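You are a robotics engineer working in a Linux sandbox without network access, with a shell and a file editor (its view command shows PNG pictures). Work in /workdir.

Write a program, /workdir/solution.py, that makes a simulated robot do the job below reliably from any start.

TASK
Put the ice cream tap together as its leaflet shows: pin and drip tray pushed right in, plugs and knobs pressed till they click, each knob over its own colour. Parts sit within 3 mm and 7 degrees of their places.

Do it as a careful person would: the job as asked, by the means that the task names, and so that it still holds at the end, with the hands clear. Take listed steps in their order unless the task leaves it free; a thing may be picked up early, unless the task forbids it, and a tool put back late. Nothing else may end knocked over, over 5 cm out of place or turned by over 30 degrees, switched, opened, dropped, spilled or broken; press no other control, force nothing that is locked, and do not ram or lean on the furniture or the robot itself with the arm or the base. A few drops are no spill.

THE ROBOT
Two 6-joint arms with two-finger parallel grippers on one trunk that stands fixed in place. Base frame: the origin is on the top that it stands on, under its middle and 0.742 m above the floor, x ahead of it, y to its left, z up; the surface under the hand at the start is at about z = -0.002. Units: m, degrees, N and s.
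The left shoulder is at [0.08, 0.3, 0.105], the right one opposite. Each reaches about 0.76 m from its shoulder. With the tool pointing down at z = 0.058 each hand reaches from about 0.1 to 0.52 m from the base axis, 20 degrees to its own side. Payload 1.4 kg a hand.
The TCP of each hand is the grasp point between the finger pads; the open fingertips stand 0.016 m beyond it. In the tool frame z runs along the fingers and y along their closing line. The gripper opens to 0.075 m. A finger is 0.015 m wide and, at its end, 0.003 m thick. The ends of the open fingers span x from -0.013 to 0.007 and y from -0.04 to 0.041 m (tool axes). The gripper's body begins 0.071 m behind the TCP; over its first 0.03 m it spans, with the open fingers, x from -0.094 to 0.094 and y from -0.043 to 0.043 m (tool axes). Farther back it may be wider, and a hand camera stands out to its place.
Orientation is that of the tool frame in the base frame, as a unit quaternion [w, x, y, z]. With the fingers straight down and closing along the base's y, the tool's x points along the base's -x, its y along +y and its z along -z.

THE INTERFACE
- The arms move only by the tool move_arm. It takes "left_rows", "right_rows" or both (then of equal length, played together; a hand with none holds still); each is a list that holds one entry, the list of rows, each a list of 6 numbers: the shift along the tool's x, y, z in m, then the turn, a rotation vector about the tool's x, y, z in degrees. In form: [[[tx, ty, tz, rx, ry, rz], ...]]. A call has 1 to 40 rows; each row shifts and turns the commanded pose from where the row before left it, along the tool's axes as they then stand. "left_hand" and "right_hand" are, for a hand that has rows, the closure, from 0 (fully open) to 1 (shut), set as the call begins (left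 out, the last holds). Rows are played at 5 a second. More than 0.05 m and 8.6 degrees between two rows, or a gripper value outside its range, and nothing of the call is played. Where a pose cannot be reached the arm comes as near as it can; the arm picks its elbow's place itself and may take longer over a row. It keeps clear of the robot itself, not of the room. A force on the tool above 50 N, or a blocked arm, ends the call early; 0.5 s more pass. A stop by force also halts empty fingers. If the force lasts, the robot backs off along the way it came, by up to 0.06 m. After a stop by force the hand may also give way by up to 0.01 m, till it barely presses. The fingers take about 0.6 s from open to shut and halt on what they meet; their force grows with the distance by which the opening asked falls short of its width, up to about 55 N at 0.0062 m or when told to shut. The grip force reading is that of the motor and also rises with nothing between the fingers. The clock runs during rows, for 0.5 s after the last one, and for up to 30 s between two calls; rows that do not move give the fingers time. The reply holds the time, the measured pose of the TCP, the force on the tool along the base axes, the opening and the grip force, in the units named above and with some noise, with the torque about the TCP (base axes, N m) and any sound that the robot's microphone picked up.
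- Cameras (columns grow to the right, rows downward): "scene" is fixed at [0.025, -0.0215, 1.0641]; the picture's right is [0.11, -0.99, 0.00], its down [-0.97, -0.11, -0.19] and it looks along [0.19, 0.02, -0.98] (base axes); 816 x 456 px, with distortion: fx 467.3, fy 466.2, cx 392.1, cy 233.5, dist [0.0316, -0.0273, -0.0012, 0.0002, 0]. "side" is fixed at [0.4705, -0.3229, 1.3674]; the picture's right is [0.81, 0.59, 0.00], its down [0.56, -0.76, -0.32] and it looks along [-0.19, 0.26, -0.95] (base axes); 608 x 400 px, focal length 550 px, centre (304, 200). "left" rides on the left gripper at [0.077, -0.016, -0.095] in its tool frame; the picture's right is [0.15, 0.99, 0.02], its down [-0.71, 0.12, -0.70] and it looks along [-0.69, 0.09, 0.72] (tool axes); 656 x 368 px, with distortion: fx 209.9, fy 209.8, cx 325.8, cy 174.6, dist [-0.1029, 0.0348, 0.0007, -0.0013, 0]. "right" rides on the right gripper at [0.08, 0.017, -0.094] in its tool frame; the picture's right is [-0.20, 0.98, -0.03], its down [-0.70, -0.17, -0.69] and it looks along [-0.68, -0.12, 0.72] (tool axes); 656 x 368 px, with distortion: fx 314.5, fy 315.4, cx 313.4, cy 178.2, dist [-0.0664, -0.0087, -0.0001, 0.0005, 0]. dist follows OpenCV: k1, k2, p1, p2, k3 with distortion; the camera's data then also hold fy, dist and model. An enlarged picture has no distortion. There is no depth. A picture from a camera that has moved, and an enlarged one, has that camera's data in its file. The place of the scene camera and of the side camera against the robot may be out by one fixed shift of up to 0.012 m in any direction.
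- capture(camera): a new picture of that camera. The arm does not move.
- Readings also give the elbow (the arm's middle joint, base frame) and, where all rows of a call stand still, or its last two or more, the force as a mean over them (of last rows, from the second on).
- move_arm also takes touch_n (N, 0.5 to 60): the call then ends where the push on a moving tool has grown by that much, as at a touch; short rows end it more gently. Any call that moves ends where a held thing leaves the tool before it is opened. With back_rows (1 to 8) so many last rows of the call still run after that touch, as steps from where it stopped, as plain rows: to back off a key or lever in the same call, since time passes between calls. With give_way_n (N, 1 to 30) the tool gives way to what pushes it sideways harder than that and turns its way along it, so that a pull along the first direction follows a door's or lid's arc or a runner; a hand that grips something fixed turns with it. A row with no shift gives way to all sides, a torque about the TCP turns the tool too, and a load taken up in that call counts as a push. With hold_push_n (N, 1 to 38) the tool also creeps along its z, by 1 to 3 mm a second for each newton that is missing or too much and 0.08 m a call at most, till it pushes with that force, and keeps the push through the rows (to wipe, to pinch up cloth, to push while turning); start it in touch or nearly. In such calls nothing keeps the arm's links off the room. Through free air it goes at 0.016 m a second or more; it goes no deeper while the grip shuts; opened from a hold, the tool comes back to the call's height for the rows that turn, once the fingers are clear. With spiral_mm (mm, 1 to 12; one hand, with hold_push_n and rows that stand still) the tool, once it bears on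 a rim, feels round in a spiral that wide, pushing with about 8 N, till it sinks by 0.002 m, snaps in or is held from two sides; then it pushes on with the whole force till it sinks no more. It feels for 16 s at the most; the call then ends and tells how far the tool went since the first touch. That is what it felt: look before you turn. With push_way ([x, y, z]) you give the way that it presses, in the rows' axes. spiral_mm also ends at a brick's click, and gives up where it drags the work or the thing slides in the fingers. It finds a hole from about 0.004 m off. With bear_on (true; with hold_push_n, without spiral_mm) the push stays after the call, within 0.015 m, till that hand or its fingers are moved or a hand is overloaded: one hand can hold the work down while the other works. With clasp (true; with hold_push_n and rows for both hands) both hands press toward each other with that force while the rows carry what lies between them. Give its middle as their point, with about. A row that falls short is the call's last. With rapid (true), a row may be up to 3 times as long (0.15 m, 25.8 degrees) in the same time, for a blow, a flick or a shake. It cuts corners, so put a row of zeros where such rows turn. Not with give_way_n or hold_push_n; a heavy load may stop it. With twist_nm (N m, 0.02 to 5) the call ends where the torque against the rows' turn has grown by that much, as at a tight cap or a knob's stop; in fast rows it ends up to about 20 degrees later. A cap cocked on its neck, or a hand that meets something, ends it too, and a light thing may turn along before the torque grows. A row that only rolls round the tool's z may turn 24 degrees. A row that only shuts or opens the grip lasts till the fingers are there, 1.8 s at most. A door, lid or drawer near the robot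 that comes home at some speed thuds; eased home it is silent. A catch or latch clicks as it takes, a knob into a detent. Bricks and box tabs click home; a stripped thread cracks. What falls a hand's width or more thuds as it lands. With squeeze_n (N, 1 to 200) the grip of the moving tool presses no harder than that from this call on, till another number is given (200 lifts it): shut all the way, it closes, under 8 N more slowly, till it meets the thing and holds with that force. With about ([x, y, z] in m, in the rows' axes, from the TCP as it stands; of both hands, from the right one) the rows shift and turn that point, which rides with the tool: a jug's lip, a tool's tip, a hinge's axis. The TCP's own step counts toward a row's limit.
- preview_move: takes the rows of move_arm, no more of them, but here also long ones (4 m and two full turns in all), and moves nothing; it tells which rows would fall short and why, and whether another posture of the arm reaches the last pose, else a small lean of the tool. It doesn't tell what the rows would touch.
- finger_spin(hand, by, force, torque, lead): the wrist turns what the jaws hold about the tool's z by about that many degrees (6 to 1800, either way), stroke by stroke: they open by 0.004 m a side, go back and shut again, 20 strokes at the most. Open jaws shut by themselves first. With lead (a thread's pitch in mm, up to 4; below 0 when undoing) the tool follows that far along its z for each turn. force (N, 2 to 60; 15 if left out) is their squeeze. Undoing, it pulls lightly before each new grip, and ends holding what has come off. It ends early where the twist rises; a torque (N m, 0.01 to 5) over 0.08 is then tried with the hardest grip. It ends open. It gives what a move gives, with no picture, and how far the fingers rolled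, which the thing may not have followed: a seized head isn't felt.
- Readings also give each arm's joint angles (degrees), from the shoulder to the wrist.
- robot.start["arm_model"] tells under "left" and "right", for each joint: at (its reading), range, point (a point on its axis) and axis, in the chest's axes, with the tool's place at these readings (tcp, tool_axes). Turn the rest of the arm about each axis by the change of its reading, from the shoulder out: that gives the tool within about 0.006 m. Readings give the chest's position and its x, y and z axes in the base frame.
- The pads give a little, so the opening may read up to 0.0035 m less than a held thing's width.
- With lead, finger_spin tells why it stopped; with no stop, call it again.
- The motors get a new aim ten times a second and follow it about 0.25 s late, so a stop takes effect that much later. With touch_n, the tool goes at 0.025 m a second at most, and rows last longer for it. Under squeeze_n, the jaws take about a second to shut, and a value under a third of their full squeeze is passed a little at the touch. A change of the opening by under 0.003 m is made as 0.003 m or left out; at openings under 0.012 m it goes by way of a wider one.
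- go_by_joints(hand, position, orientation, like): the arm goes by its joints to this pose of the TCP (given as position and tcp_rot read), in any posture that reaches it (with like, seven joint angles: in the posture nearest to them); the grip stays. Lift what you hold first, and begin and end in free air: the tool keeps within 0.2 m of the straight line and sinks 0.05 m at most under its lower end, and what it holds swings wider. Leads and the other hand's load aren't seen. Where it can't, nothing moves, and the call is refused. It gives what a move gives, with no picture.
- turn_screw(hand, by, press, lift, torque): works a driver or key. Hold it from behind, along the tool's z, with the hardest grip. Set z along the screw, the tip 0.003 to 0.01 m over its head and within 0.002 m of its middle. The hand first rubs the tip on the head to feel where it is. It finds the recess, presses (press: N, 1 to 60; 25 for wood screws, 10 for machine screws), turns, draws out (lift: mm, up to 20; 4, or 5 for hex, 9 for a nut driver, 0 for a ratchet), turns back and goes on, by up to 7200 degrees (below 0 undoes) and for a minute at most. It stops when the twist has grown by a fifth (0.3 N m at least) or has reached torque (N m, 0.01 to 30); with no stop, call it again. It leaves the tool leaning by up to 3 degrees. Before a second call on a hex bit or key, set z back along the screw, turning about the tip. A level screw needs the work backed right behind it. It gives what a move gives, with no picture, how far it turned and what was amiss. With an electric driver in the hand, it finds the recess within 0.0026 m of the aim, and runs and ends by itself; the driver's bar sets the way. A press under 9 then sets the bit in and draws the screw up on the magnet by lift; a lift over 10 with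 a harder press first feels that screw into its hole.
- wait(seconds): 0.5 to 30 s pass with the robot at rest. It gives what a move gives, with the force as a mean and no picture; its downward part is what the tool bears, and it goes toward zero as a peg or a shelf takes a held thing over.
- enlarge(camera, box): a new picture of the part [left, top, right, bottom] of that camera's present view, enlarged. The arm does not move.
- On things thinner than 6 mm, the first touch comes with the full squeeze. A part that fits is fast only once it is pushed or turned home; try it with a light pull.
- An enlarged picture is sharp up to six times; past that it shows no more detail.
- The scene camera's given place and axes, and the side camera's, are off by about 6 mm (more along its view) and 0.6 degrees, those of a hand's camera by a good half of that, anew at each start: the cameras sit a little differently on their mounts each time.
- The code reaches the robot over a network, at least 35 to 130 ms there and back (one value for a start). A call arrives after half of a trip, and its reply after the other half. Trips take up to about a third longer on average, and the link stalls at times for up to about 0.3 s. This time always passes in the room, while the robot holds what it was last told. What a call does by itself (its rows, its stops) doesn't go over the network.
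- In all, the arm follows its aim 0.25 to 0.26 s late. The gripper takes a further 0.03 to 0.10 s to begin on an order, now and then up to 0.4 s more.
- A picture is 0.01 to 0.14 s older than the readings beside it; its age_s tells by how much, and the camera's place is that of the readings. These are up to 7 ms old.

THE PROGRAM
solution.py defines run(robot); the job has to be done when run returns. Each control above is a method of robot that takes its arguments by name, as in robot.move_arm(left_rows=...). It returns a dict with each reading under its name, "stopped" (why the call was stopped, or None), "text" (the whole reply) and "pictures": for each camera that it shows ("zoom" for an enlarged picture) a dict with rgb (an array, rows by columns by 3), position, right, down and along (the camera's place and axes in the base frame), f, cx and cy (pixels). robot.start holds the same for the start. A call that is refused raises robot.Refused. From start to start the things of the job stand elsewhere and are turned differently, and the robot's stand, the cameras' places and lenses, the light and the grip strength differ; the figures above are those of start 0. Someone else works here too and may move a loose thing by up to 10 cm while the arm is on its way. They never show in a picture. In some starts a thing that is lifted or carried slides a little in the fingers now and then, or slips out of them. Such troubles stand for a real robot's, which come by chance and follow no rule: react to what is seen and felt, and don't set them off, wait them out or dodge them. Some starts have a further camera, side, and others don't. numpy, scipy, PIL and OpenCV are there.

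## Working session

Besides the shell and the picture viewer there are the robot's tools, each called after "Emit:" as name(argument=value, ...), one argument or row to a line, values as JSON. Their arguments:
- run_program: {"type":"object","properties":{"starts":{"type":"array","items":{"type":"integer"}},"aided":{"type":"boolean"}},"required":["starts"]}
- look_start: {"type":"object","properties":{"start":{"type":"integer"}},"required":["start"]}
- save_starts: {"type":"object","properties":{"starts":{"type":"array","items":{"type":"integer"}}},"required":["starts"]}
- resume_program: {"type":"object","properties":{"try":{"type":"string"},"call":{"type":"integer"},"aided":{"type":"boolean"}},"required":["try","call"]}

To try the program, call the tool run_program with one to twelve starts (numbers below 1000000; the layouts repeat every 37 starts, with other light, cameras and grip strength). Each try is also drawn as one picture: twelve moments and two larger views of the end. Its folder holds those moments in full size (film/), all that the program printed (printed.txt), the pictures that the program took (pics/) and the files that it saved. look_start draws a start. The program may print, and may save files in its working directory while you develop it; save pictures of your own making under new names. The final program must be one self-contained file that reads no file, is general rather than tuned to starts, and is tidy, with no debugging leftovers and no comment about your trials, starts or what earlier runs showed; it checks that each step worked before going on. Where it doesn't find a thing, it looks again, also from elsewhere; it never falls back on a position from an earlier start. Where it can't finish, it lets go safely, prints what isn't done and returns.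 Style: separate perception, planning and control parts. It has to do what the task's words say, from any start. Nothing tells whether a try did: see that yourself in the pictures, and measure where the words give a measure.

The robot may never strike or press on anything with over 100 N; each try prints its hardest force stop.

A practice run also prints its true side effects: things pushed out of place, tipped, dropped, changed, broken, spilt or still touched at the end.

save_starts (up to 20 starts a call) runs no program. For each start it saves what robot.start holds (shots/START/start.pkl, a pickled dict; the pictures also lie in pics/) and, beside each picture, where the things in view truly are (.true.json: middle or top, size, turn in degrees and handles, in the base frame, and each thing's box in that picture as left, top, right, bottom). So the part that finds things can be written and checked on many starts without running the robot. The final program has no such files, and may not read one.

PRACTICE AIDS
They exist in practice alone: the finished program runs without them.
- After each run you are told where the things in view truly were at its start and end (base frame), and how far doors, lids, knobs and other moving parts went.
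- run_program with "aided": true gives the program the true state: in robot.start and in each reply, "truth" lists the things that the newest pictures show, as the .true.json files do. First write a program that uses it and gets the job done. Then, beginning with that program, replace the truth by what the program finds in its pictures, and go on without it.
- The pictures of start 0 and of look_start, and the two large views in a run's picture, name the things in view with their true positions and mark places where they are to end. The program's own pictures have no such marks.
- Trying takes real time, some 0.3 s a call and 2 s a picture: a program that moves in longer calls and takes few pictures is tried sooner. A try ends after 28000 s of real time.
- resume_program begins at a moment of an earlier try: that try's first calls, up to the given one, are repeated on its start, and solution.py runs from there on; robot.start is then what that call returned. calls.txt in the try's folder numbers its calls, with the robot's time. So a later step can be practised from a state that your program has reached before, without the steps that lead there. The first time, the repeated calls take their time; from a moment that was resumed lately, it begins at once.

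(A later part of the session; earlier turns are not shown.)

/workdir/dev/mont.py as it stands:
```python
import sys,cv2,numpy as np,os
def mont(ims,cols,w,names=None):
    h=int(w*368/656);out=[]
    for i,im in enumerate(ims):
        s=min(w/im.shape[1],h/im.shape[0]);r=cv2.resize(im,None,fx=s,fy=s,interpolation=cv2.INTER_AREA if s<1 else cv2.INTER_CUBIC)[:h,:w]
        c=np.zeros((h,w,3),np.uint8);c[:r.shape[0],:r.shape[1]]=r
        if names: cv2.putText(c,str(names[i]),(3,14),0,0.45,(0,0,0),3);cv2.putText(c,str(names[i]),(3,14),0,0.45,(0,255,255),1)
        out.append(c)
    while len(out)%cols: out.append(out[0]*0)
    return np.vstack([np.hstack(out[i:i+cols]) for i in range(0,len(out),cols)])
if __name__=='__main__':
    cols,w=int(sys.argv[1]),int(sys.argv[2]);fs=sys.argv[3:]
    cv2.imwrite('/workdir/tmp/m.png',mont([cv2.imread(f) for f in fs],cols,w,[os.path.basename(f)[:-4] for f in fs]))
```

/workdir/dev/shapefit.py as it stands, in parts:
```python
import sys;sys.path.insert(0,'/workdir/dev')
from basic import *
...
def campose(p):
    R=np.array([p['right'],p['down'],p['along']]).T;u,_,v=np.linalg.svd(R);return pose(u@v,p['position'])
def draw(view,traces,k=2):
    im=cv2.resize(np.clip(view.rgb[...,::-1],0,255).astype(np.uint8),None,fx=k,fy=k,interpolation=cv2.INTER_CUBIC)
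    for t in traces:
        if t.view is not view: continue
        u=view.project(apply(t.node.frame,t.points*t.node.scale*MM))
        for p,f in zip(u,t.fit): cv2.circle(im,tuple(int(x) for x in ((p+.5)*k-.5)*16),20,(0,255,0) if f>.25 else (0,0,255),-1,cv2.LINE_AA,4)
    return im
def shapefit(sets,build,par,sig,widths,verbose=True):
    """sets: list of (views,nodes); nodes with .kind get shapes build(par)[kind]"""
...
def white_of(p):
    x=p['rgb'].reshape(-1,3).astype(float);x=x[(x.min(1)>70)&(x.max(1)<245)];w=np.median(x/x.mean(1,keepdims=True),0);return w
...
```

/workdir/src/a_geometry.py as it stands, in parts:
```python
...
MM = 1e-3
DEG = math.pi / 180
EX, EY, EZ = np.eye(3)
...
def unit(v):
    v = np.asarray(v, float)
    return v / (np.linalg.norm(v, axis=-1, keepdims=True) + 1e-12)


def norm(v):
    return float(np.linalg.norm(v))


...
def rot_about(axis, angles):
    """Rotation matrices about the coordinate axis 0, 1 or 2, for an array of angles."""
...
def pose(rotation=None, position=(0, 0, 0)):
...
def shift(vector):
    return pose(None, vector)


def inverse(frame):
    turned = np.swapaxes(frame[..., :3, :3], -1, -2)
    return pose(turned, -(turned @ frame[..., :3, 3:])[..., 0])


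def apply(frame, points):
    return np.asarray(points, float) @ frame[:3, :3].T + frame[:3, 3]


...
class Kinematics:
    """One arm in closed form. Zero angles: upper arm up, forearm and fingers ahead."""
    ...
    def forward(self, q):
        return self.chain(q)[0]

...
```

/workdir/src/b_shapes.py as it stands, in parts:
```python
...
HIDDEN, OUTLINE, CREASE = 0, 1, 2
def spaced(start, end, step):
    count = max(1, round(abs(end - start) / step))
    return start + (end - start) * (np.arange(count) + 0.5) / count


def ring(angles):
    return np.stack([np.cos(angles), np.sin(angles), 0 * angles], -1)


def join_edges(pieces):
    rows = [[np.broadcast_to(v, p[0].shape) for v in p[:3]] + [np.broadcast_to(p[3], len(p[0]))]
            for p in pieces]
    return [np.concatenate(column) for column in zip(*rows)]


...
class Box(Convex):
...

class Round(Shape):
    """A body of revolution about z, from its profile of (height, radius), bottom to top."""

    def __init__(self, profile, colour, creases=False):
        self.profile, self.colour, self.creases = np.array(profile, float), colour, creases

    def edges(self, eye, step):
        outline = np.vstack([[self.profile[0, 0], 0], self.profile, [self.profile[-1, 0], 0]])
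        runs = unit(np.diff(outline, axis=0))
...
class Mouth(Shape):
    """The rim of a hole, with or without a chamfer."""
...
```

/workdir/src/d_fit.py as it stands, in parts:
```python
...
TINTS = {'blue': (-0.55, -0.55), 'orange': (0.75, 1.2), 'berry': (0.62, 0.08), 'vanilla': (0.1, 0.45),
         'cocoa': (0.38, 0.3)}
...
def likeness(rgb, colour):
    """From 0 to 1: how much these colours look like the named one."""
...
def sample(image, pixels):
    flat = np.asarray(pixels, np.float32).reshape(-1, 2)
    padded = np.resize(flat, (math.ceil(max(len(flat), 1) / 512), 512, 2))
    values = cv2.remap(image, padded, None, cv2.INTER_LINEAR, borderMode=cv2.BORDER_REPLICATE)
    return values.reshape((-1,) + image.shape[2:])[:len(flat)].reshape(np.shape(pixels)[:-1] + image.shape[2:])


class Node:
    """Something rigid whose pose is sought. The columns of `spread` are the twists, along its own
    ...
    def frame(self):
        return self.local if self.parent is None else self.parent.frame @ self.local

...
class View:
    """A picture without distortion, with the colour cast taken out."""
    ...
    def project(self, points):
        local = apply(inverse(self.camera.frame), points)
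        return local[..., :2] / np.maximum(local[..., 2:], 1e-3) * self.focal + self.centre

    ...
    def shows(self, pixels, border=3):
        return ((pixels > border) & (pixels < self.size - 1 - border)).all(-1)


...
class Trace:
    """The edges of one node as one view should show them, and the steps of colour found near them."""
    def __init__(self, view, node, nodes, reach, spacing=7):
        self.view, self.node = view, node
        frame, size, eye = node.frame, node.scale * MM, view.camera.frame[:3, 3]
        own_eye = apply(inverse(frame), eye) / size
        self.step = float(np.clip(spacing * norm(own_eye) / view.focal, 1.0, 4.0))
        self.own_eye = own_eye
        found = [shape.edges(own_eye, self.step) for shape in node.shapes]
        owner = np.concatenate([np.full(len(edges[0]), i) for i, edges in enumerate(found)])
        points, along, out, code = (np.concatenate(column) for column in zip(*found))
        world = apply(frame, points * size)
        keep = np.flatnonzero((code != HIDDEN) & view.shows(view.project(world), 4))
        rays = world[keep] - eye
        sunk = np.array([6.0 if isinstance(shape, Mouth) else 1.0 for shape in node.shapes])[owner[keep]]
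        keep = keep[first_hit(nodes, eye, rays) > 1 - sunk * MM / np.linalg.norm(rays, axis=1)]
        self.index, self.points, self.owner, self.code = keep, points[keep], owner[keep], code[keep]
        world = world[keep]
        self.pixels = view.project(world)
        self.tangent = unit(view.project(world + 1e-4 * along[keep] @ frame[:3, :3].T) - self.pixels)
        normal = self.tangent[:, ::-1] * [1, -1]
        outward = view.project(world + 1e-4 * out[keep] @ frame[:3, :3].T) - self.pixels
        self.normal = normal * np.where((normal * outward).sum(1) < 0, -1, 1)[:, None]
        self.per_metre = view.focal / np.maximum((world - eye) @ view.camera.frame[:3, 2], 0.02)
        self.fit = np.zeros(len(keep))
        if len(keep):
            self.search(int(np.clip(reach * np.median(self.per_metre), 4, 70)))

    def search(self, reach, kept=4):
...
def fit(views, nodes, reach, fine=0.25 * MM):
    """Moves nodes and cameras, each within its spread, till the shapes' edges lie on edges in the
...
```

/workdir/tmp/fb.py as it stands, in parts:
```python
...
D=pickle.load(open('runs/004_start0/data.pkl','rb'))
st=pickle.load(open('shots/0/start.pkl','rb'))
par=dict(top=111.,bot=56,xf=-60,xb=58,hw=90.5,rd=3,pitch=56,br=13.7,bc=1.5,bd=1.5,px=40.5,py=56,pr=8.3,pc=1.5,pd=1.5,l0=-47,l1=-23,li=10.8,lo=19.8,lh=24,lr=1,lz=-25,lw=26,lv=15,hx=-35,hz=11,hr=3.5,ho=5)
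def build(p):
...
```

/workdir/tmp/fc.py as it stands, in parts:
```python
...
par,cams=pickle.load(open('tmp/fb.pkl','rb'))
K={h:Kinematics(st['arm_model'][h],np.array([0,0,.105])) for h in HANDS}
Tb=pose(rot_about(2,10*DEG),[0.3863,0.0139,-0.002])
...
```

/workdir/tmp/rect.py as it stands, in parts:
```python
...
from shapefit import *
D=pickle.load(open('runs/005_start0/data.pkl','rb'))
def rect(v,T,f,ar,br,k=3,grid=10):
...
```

View /workdir/tmp/m1.png

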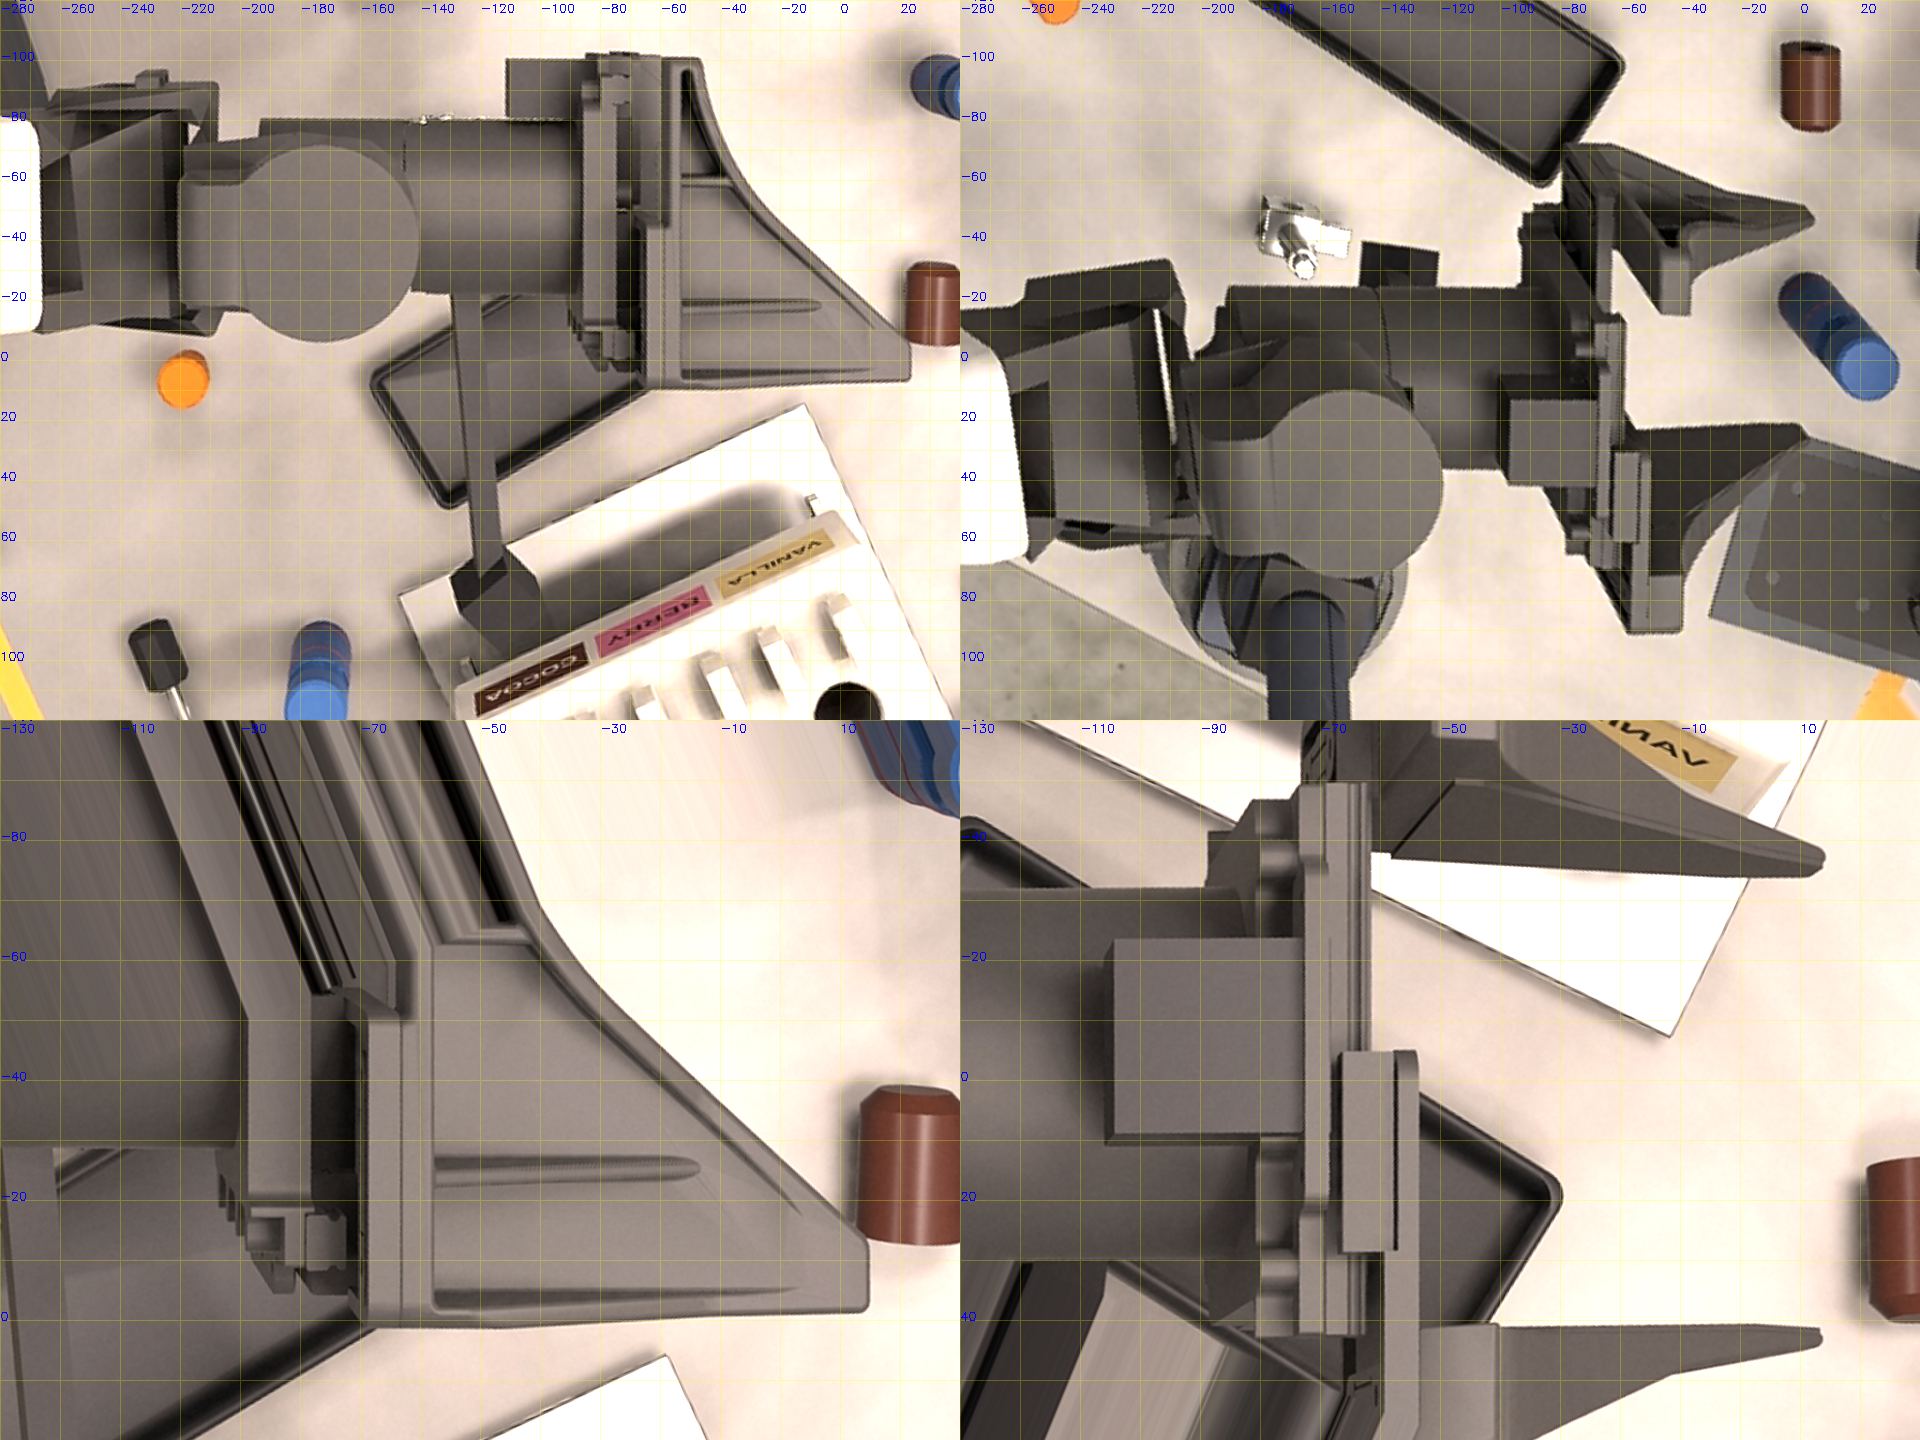

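View /workdir/tmp/m.png

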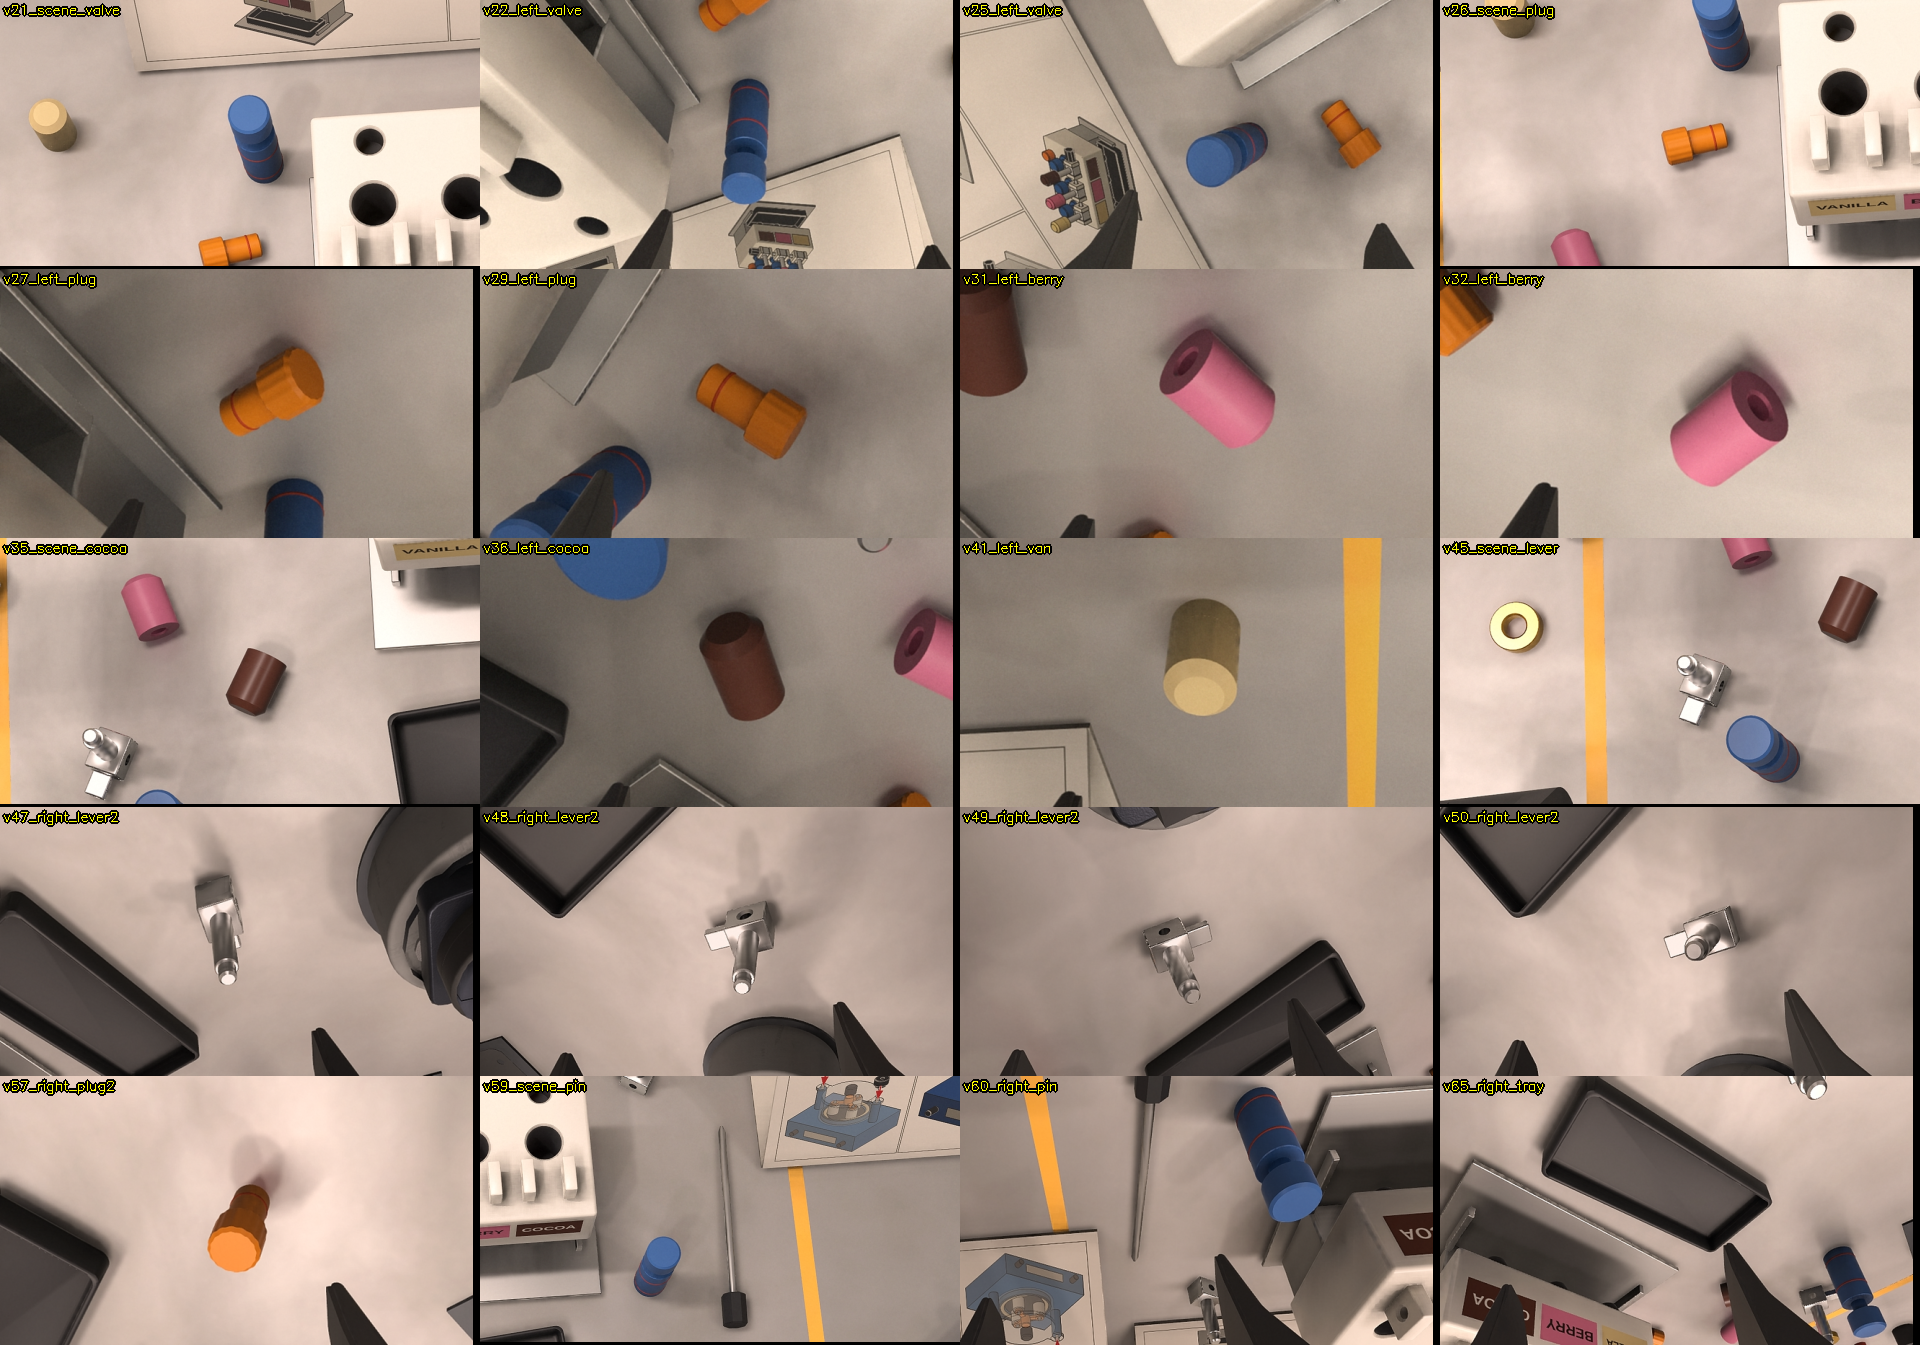

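```bash
cd /workdir; cat > tmp/lp.py <<'EOF'
import json,glob,numpy as np
from scipy.optimize import linprog
obs=[];S=sorted(int(x.split('/')[1]) for x in glob.glob('shots/*'))
keys={}
for i,s in enumerate(S):
    for t in json.load(open(f'shots/{s}/pics/000_scene.true.json'))['things']:
        if t['name'] in ('draw valve','draw lever','pivot pin','drip tray','lever knob','bleed plug','ice cream tap'):
            for j in range(3): obs.append((i,keys.setdefault((t['name'],j),len(keys)),t['size'][j]*1000))
n=len(S)+len(keys);A=[];b=[]
for i,k,v in set(obs):
    r=np.zeros(n);r[i]=r[len(S)+k]=1;A+=[r,-r];b+=[np.log(v+.51),-np.log(v-.51)]
E=np.zeros((1,n));E[0,len(S)+keys['draw valve',2]]=1
def rng(j): return [round(float(np.exp(sg*linprog(np.eye(n)[j]*sg,A,b,E,[np.log(86)],bounds=(None,None)).fun)),3) for sg in (1,-1)]
for k,j in keys.items(): print(k,rng(len(S)+j))
print({s:round(float(np.mean(rng(i))),3) for i,s in enumerate(S)})
EOF
python3 tmp/lp.py
python3 - <<'EOF'
import cv2,numpy as np
def c(f,x,y,w,h,k):
    im=cv2.imread('/workdir/runs/005_start0/'+f+'.png');s=im.shape[1]/480;x=int(x*s);y=int(y*s)
    return cv2.resize(cv2.getRectSubPix(im,(w,h),(x,y)),None,fx=k,fy=k,interpolation=cv2.INTER_CUBIC)
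cv2.imwrite('/workdir/tmp/m.png',np.vstack([np.hstack([c('v45_scene_lever',263,148,160,160,3),c('v47_right_lever2',222,122,160,160,3),c('v48_right_lever2',262,140,160,160,3),c('v49_right_lever2',217,152,160,160,3)]),np.hstack([c('v50_right_lever2',262,126,160,160,3),c('v59_scene_pin',243,80,160,160,3),c('v59_scene_pin',254,222,160,160,3),c('v26_scene_plug',254,145,160,160,3)])]))
EOF
```

```text
('draw valve', 0) [25.888, 26.059]
('draw valve', 1) [25.888, 26.059]
('draw valve', 2) [86.0, 86.0]
('draw lever', 0) [19.891, 20.097]
('draw lever', 1) [38.387, 38.638]
('draw lever', 2) [63.854, 64.189]
('pivot pin', 0) [173.478, 174.134]
('pivot pin', 1) [18.383, 18.686]
('pivot pin', 2) [18.383, 18.686]
('drip tray', 0) [159.582, 160.185]
('drip tray', 1) [67.877, 68.232]
('drip tray', 2) [19.891, 20.097]
('lever knob', 0) [24.911, 25.076]
('lever knob', 1) [24.911, 25.076]
('lever knob', 2) [33.864, 34.083]
('bleed plug', 0) [21.932, 22.116]
('bleed plug', 1) [21.932, 22.116]
('bleed plug', 2) [38.721, 39.169]
('ice cream tap', 0) [199.549, 201.027]
('ice cream tap', 1) [154.121, 155.81]
('ice cream tap', 2) [134.651, 136.151]
{0: 0.986, 1: 1.001, 2: 0.992, 3: 1.004, 4: 0.972, 5: 0.951, 6: 0.977, 7: 1.079, 8: 0.984, 9: 1.004, 10: 1.046, 11: 0.956, 12: 1.02, 13: 0.984, 14: 0.965, 15: 1.02, 16: 0.931, 17: 0.923, 18: 0.992, 19: 1.02}
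```

View /workdir/tmp/m.png

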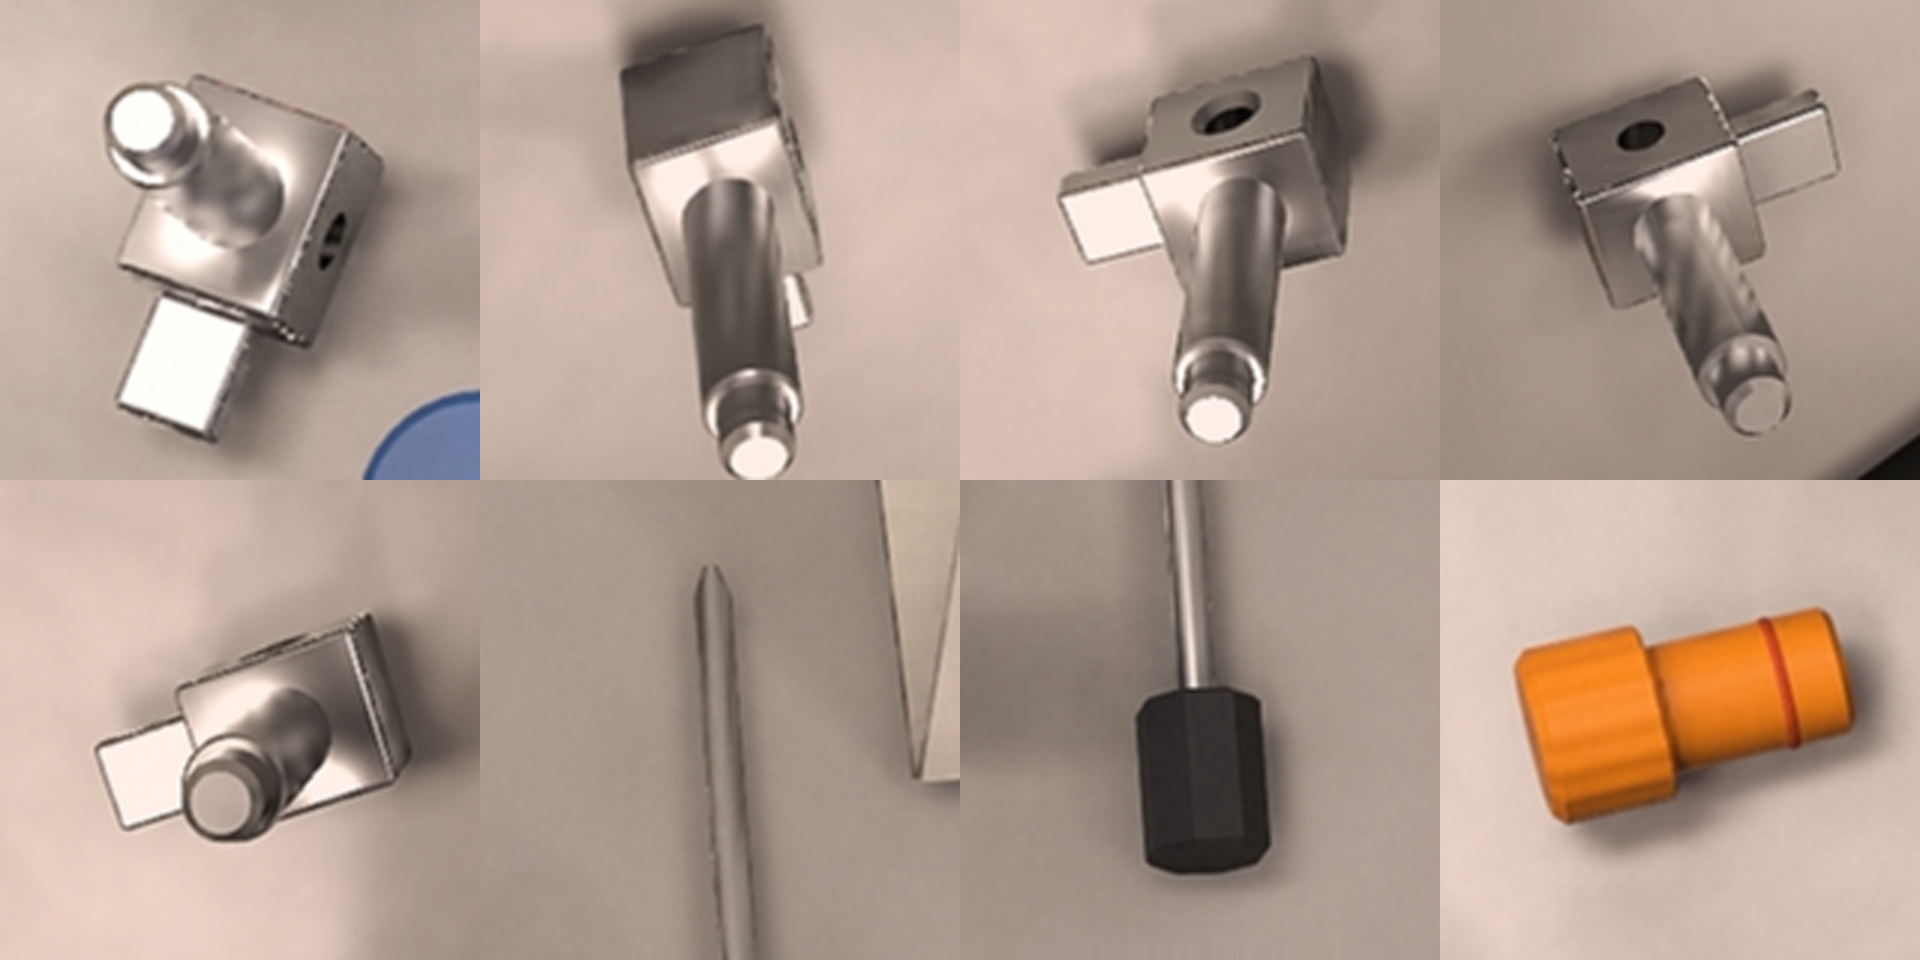

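```bash
cd /workdir; python3 - <<'EOF'
s=open('src/b_shapes.py').read()
s=s.replace('''class Round(Shape):''','''class Prism(Convex):
    """The body between two polygons whose corners match and whose sides are parallel."""

    def __init__(self, first, second, colour, ends=(True, True)):
        self.corners, self.ends = np.array([first, second], float), ends
        a, b = self.corners
        normals = unit(np.vstack([np.cross(np.roll(a, -1, 0) - a, b - a)]
                                 + [np.cross(c[1] - c[0], c[2] - c[1]) for c in self.corners]))
        anchors = np.vstack([a, a[0], b[0]])
        normals *= np.sign(((anchors - self.corners.mean((0, 1))) * normals).sum(1))[:, None]
        super().__init__(normals, (anchors * normals).sum(1) - 0.05, colour)

    def edges(self, eye, step):
        (a, b), count = self.corners, self.corners.shape[1]
        facing = self.normals @ eye > self.offsets
        lines = [(a[i], b[i], (i - 1) % count, i) for i in range(count)]
        lines += [(c[i], c[(i + 1) % count], i, count + k)
                  for k, c in enumerate(self.corners) if self.ends[k] for i in range(count)]
        return join_edges([(p + spaced(0, 1, step / norm(q - p))[:, None] * (q - p), unit(q - p),
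                            unit(self.normals[i] + self.normals[j]), OUTLINE if facing[i] != facing[j] else HIDDEN)
                           for p, q, i, j in lines])


class Round(Shape):''')
open('src/b_shapes.py','w').write(s)
s=open('src/d_fit.py').read()
s=s.replace('''        if len(keep):
            self.search(''','''        if len(keep) and reach:
            self.search(''')
s+='''

class Matcher:
    """Slides the edges of a node over a coarse copy of a picture, to find it from far off."""

    def __init__(self, view, point, radius, extent, grain):
        self.view, eye = view, view.camera.frame
        self.depth = max((point - eye[:3, 3]) @ eye[:3, 2], 0.03)
        self.step = max(grain * view.focal / self.depth, 0.7)
        self.reach = int(radius * view.focal / self.depth / self.step) + 1
        self.half = self.reach + int(min(extent * view.focal / self.depth, view.size.max()) / self.step) + 2
        self.middle = view.project(point)
        grid = np.moveaxis(np.mgrid[-self.half:self.half + 1, -self.half:self.half + 1], 0, -1)[..., ::-1]
        pixels = self.middle + self.step * grid
        self.rgb = sample(cv2.GaussianBlur(view.rgb, (0, 0), 0.5 * self.step), pixels)
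        self.inside, self.maps = view.shows(pixels, 1), {}

    def responses(self, colour):
        """For sixteen outward directions, how much each pixel looks like such an edge of this colour."""
        if colour not in self.maps:
            image = likeness(self.rgb, colour) if colour in TINTS else -np.log(self.rgb.mean(2) + 25)
            slope = -np.dstack([cv2.Sobel(image.astype(np.float32), -1, 1 - k, k) for k in (0, 1)]) / 8
            size = np.linalg.norm(slope, axis=2) + 1e-9
            signed = colour in TINTS or colour in ('black', 'shade')
            strength = self.inside * size ** 2 / (size ** 2 + (0.08 if signed else 0.025) ** 2)
            cosines = np.moveaxis(slope / size[..., None] @ ring(np.arange(16) * math.pi / 8)[:, :2].T, -1, 0)
            maps = (np.maximum(cosines, 0) if signed else cosines) ** 8 * strength
            self.maps[colour] = [cv2.GaussianBlur(cv2.dilate(m.astype(np.float32), np.ones((2, 2))), (3, 3), 0.7)
                                 for m in maps]
        return self.maps[colour]

    def best(self, traced, nodes):
        """The best score (0 to 1) of the traced nodes, and the shift that gives it."""
        total, count = np.zeros((2 * self.reach + 1,) * 2, np.float32), 3.0
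        for node in traced:
            trace = Trace(self.view, node, nodes, 0, spacing=2.5 * self.step)
            cells = np.round((trace.pixels - self.middle) / self.step + 0.5).astype(int) + self.half - self.reach
            bins = np.round(np.arctan2(trace.normal[:, 1], trace.normal[:, 0]) * 8 / math.pi).astype(int) % 16
            for (u, v), k, owner, code in zip(cells, bins, trace.owner, trace.code):
                if min(u, v) >= 0 and max(u, v) <= 2 * (self.half - self.reach):
                    colour, weight = (node.shapes[owner].colour, 1.0) if code == OUTLINE else (None, 0.5)
                    total += weight * self.responses(colour)[k][v:v + len(total), u:u + len(total)]
                    count += weight
        v, u = np.unravel_index(total.argmax(), total.shape)
        move = np.array([u - self.reach, v - self.reach, 0]) * self.step * self.depth / self.view.focal
        return float(total[v, u] / count), self.view.camera.frame[:3, :3] @ move
'''
open('src/d_fit.py','w').write(s)
EOF
cat > tmp/fp.py <<'EOF'
import sys;sys.path.insert(0,'/workdir/dev')
from shapefit import *
D=pickle.load(open('runs/005_start0/data.pkl','rb'))
P=dict(valve=dict(c0=1.5,cr0=1.5,g0=58,g1=69,gr=6,c1=1,r=13,rh=13),plug=dict(c0=1,r=8,h=23,rh=10.8,c1=1),knob=dict(r=12.5,c0=.4,c1=4,cr1=4,hr=5.2),
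 lever=dict(x0=-12,x1=12,h=20,rd=.8,tw=6,t0=6,t1=13,sr=6,sh=54,tr=4,br=4.4,b0=60,b1=62.5,er=3.2,hz=9.7,hr=3.4,hc=1.5,hd=1.5),
 pin=dict(r=3,tr=1.3,tl=6,hl=24,hr=10),tray=dict(rd=5,w=2.5))
def octagon(r,z): return ring((np.arange(8)+.5)*np.pi/4)*r+EZ*z
def rrect(a,b,r,z):
    t=np.array([q*90+k for q in range(4) for k in (0,45,90)])*DEG;c=np.repeat([[1,1,0],[-1,1,0],[-1,-1,0],[1,-1,0]],3,0)*[a-r,b-r,0];return c+ring(t)*r+EZ*z
BU=dict(
 valve=lambda p,c:[Round([(0,p['r']-p['cr0']),(p['c0'],p['r']),(p['g0'],p['r']),(p['g0'],p['gr']),(p['g1'],p['gr']),(p['g1'],p['rh']),(86-p['c1'],p['rh']),(86,p['rh']-p['c1'])],'blue')],
 plug=lambda p,c:[Round([(0,p['r']-p['c0']),(p['c0'],p['r']),(p['h'],p['r']),(p['h'],p['rh']),(39-p['c1'],p['rh']),(39,p['rh']-p['c1'])],'orange')],
 knob=lambda p,c:[Round([(0,p['r']-p['c0']),(p['c0'],p['r']),(34-p['c1'],p['r']),(34,p['r']-p['cr1'])],c,True),Mouth((0,0,0),-EZ,p['hr'],None)],
 lever=lambda p,c:[Box((p['x0'],-10,0),(p['x1'],10,p['h']),None,p['rd']),Box((p['x1']-1,-p['tw'],p['t0']),(p['x0']+38.5,p['tw'],p['t1']),None,p['rd']),Round([(p['h'],p['sr']),(p['sh'],p['sr']),(p['sh'],p['tr']),(p['b0']-.5,p['tr']),(p['b0'],p['br']),(p['b1'],p['br']),(64,p['er'])],None,True),Mouth((0,10,p['hz']),EY,p['hr'],'shade'),Mouth((0,-10,p['hz']),-EY,p['hr'],'shade',p['hc'],p['hd'])],
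 pin=lambda p,c:[Round([(0,p['tr']),(p['tl'],p['r']),(174-p['hl'],p['r'])],None),Prism(octagon(p['hr'],174-p['hl']),octagon(p['hr'],174),'black')],
 tray=lambda p,c:[Prism(rrect(34,80,p['rd'],0),rrect(34,80,p['rd'],20),'black')])
s=.986;Z=-.002
def lying(c,az,tilt,h): R=rot_about(2,az*DEG)@rot_about(1,tilt*DEG);return pose(R,np.array(c)-R[:,2]*h/2*s*MM)
def lev(c,yaw): R=rot_about(2,(yaw+90)*DEG);return pose(R,np.array([c[0],c[1],Z])-R[:,0]*7.25*MM)
I=dict(valve=('valve',None,shift([.434,.16,Z])),valve2=('valve',None,shift([.331,-.132,Z])),plug2=('plug',None,shift([.197,-.158,Z])),plug=('plug',None,lying([.37,.171,.008],106,83,39)),
 berry=('knob','berry',lying([.286,.232,.0105],29,90,34)),cocoa=('knob','cocoa',lying([.248,.164,.0105],163,90,34)),van=('knob','vanilla',shift([.44,.299,Z])),
 lever=('lever',None,lev([.191,.241],77)),lever2=('lever',None,lev([.126,-.024],-4)),pin=('pin',None,lying([.385,-.19,.005],-172,87.5,174)),tray=('tray',None,pose(rot_about(2,17*DEG),[.228,.001,Z])))
ims=[]
for kind in sys.argv[1:]:
    sets=[];build=lambda p:{c:BU[kind](p,c) for c in (None,'berry','cocoa','vanilla')}
    for i,d in enumerate(D):
        if I.get(d['tag'],[0])[0]!=kind: continue
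        _,c,F=I[d['tag']];n=Node(F,shapes=build(P[kind])[c],scale=s);n.kind=c;C=campose(d)
        if 'T' in d:
            k=Kinematics(pickle.load(open('shots/0/start.pkl','rb'))['arm_model'][d['cam']],EZ*.105)
            C=k.forward(d['q']+np.array({'left':[-.62,.07,.43,-2.67,0,3.8],'right':[-.97,.11,.47,-.93,.6,-3.1]}[d['cam']])*DEG)@inverse(d['T'])@C@shift([0,0,-.003])
        v=View(d,white_of(d),Node(C));sc,mv=Matcher(v,apply(F,[0,0,.09 if kind=='pin' else .02]),.02,.12,.001).best([n],[n])
        v.camera=Node(shift(-mv)@C,[.006]*3+[.015]*3);fit([v],[n],.002);print(i,round(sc,2),(mv*1e3).round(0),round(n.support,2),end='; ')
        sets.append(([v],[n]))
    sig={k:1.5 for k in P[kind]}
    if kind in('valve','knob'): sig['r']=0
    if kind=='knob': sig['c0']=0.1
    print();par,tr=shapefit(sets,build,P[kind],sig,np.array([1.5,1,1,.7,.5,.4,.3,.25,.2,.2])*MM)
    for (v,),(n,) in sets[:4] if kind!='knob' else sets[1::4]:
        im=draw(v,tr,3);u=np.concatenate([t.pixels for t in tr if t.view is v])*3;c=(u.min(0)+u.max(0))/2;w=int((u.max(0)-u.min(0)).max()*1.15)
        ims.append(cv2.resize(cv2.getRectSubPix(im,(w,w),tuple(c)),(380,380),interpolation=cv2.INTER_AREA))
ims+=[ims[0]*0]*(-len(ims)%4)
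cv2.imwrite('tmp/m.png',np.vstack([np.hstack(ims[i:i+4]) for i in range(0,len(ims),4)]))
EOF
export OMP_NUM_THREADS=1; python3 tmp/fp.py pin tray knob 2>&1 | tail -20;python3 tmp/fp.py valve plug lever 2>&1 | tail -20
```

```text
59 0.83 [ -3. -11.  -1.] 0.6; 60 0.81 [ 0. -5. -1.] 0.56; 61 0.81 [ 7. -3. -3.] 0.6; 62 0.72 [ 5. -3.  5.] 0.58; 63 0.76 [ 7. -3.  0.] 0.55; 
r=3.03, tr=1.68, tl=5.81, hl=24.79, hr=9.76
sd r=0.07, tr=0.83, tl=1.38, hl=0.37, hr=0.17 | fit 0.6463528083937596
64 0.78 [-3. -6. -1.] 0.8; 65 0.7 [ 3. -2.  1.] 0.59; 66 0.55 [2. 1. 2.] 0.48; 67 0.83 [ 3. -1. -1.] 0.89; 
rd=5.03, w=2.50
sd rd=0.58, w=1.50 | fit 0.7050901725001957
30 0.82 [-1. -3. -0.] 0.55; 31 0.74 [3. 1. 4.] 0.63; 32 0.8 [ 6. -3.  0.] 0.66; 33 0.74 [ 9. -1.  1.] 0.73; 34 0.77 [ 6. -1.  2.] 0.71; 35 0.79 [-3. -3. -1.] 0.58; 36 0.7 [4. 1. 4.] 0.72; 37 0.65 [ 4. -2.  2.] 0.56; 38 0.73 [ 8. -2. -1.] 0.59; 39 0.72 [5. 0. 3.] 0.75; 40 0.83 [ 1. -4.  0.] 0.56; 41 0.76 [ 3. -3.  4.] 0.73; 42 0.8 [ 8. -4. -2.] 0.76; 43 0.78 [10.  1.  2.] 0.68; 44 0.81 [ 7. -2.  1.] 0.64; 
r=12.50, c0=0.26, c1=3.97, cr1=4.00, hr=5.73
sd c0=0.07, c1=0.11, cr1=0.09, hr=0.11 | fit 0.6512166272598755
21 0.55 [ 5. -3.  1.] 0.26; 22 0.48 [ 2. -1.  4.] 0.51; 23 0.46 [ 6. -6. -2.] 0.4; 24 0.51 [10. -2.  1.] 0.45; 25 0.53 [15. -1.  6.] 0.22; 51 0.61 [  0. -10.  -0.] 0.28; 52 0.57 [ 3. -4.  2.] 0.61; 53 0.53 [ 4. -1. -2.] 0.54; 54 0.55 [ 1. -4.  3.] 0.55; 55 0.53 [5. 2. 1.] 0.34; 
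c0=2.12, cr0=1.33, g0=57.55, g1=68.67, gr=6.00, c1=1.68, r=13.00, rh=12.84
sd c0=0.81, cr0=0.51, g0=1.39, g1=0.81, gr=1.50, c1=0.77, rh=0.11 | fit 0.40870312691077826
26 0.54 [-1. -4. -0.] 0.26; 27 0.56 [3. 0. 4.] 0.19; 28 0.65 [ 9. -1.  1.] 0.17; 29 0.52 [ 5. -1.  2.] 0.2; 56 0.8 [-6. -8. -1.] 0.55; 57 0.67 [ 2.  1. -0.] 0.59; 58 0.77 [ 1.  0. -0.] 0.65; 
c0=1.20, r=8.06, h=22.89, rh=10.86, c1=2.18
sd c0=0.67, r=0.15, h=0.34, rh=0.11, c1=0.50 | fit 0.36974845058396494
45 0.69 [-3. -1. -1.] 0.55; 46 0.69 [-5. -6. -1.] 0.55; 47 0.77 [5. 0. 3.] 0.6; 48 0.69 [ 1.  2. -1.] 0.67; 49 0.67 [ 4. -2.  5.] 0.63; 50 0.72 [ 2.  0. -1.] 0.64; 
x0=-12.06, x1=11.79, h=20.02, rd=1.06, tw=5.67, t0=6.35, t1=13.05, sr=5.94, sh=54.58, tr=4.36, br=4.47, b0=59.85, b1=62.04, er=3.22, hz=10.03, hr=3.34, hc=1.62, hd=1.55
sd x0=0.15, x1=0.17, h=0.46, rd=0.41, tw=0.17, t0=0.78, t1=0.70, sr=0.07, sh=0.72, tr=0.19, br=0.12, b0=1.00, b1=0.68, er=0.32, hz=0.58, hr=0.23, hc=0.78, hd=0.55 | fit 0.6139504054836745
```

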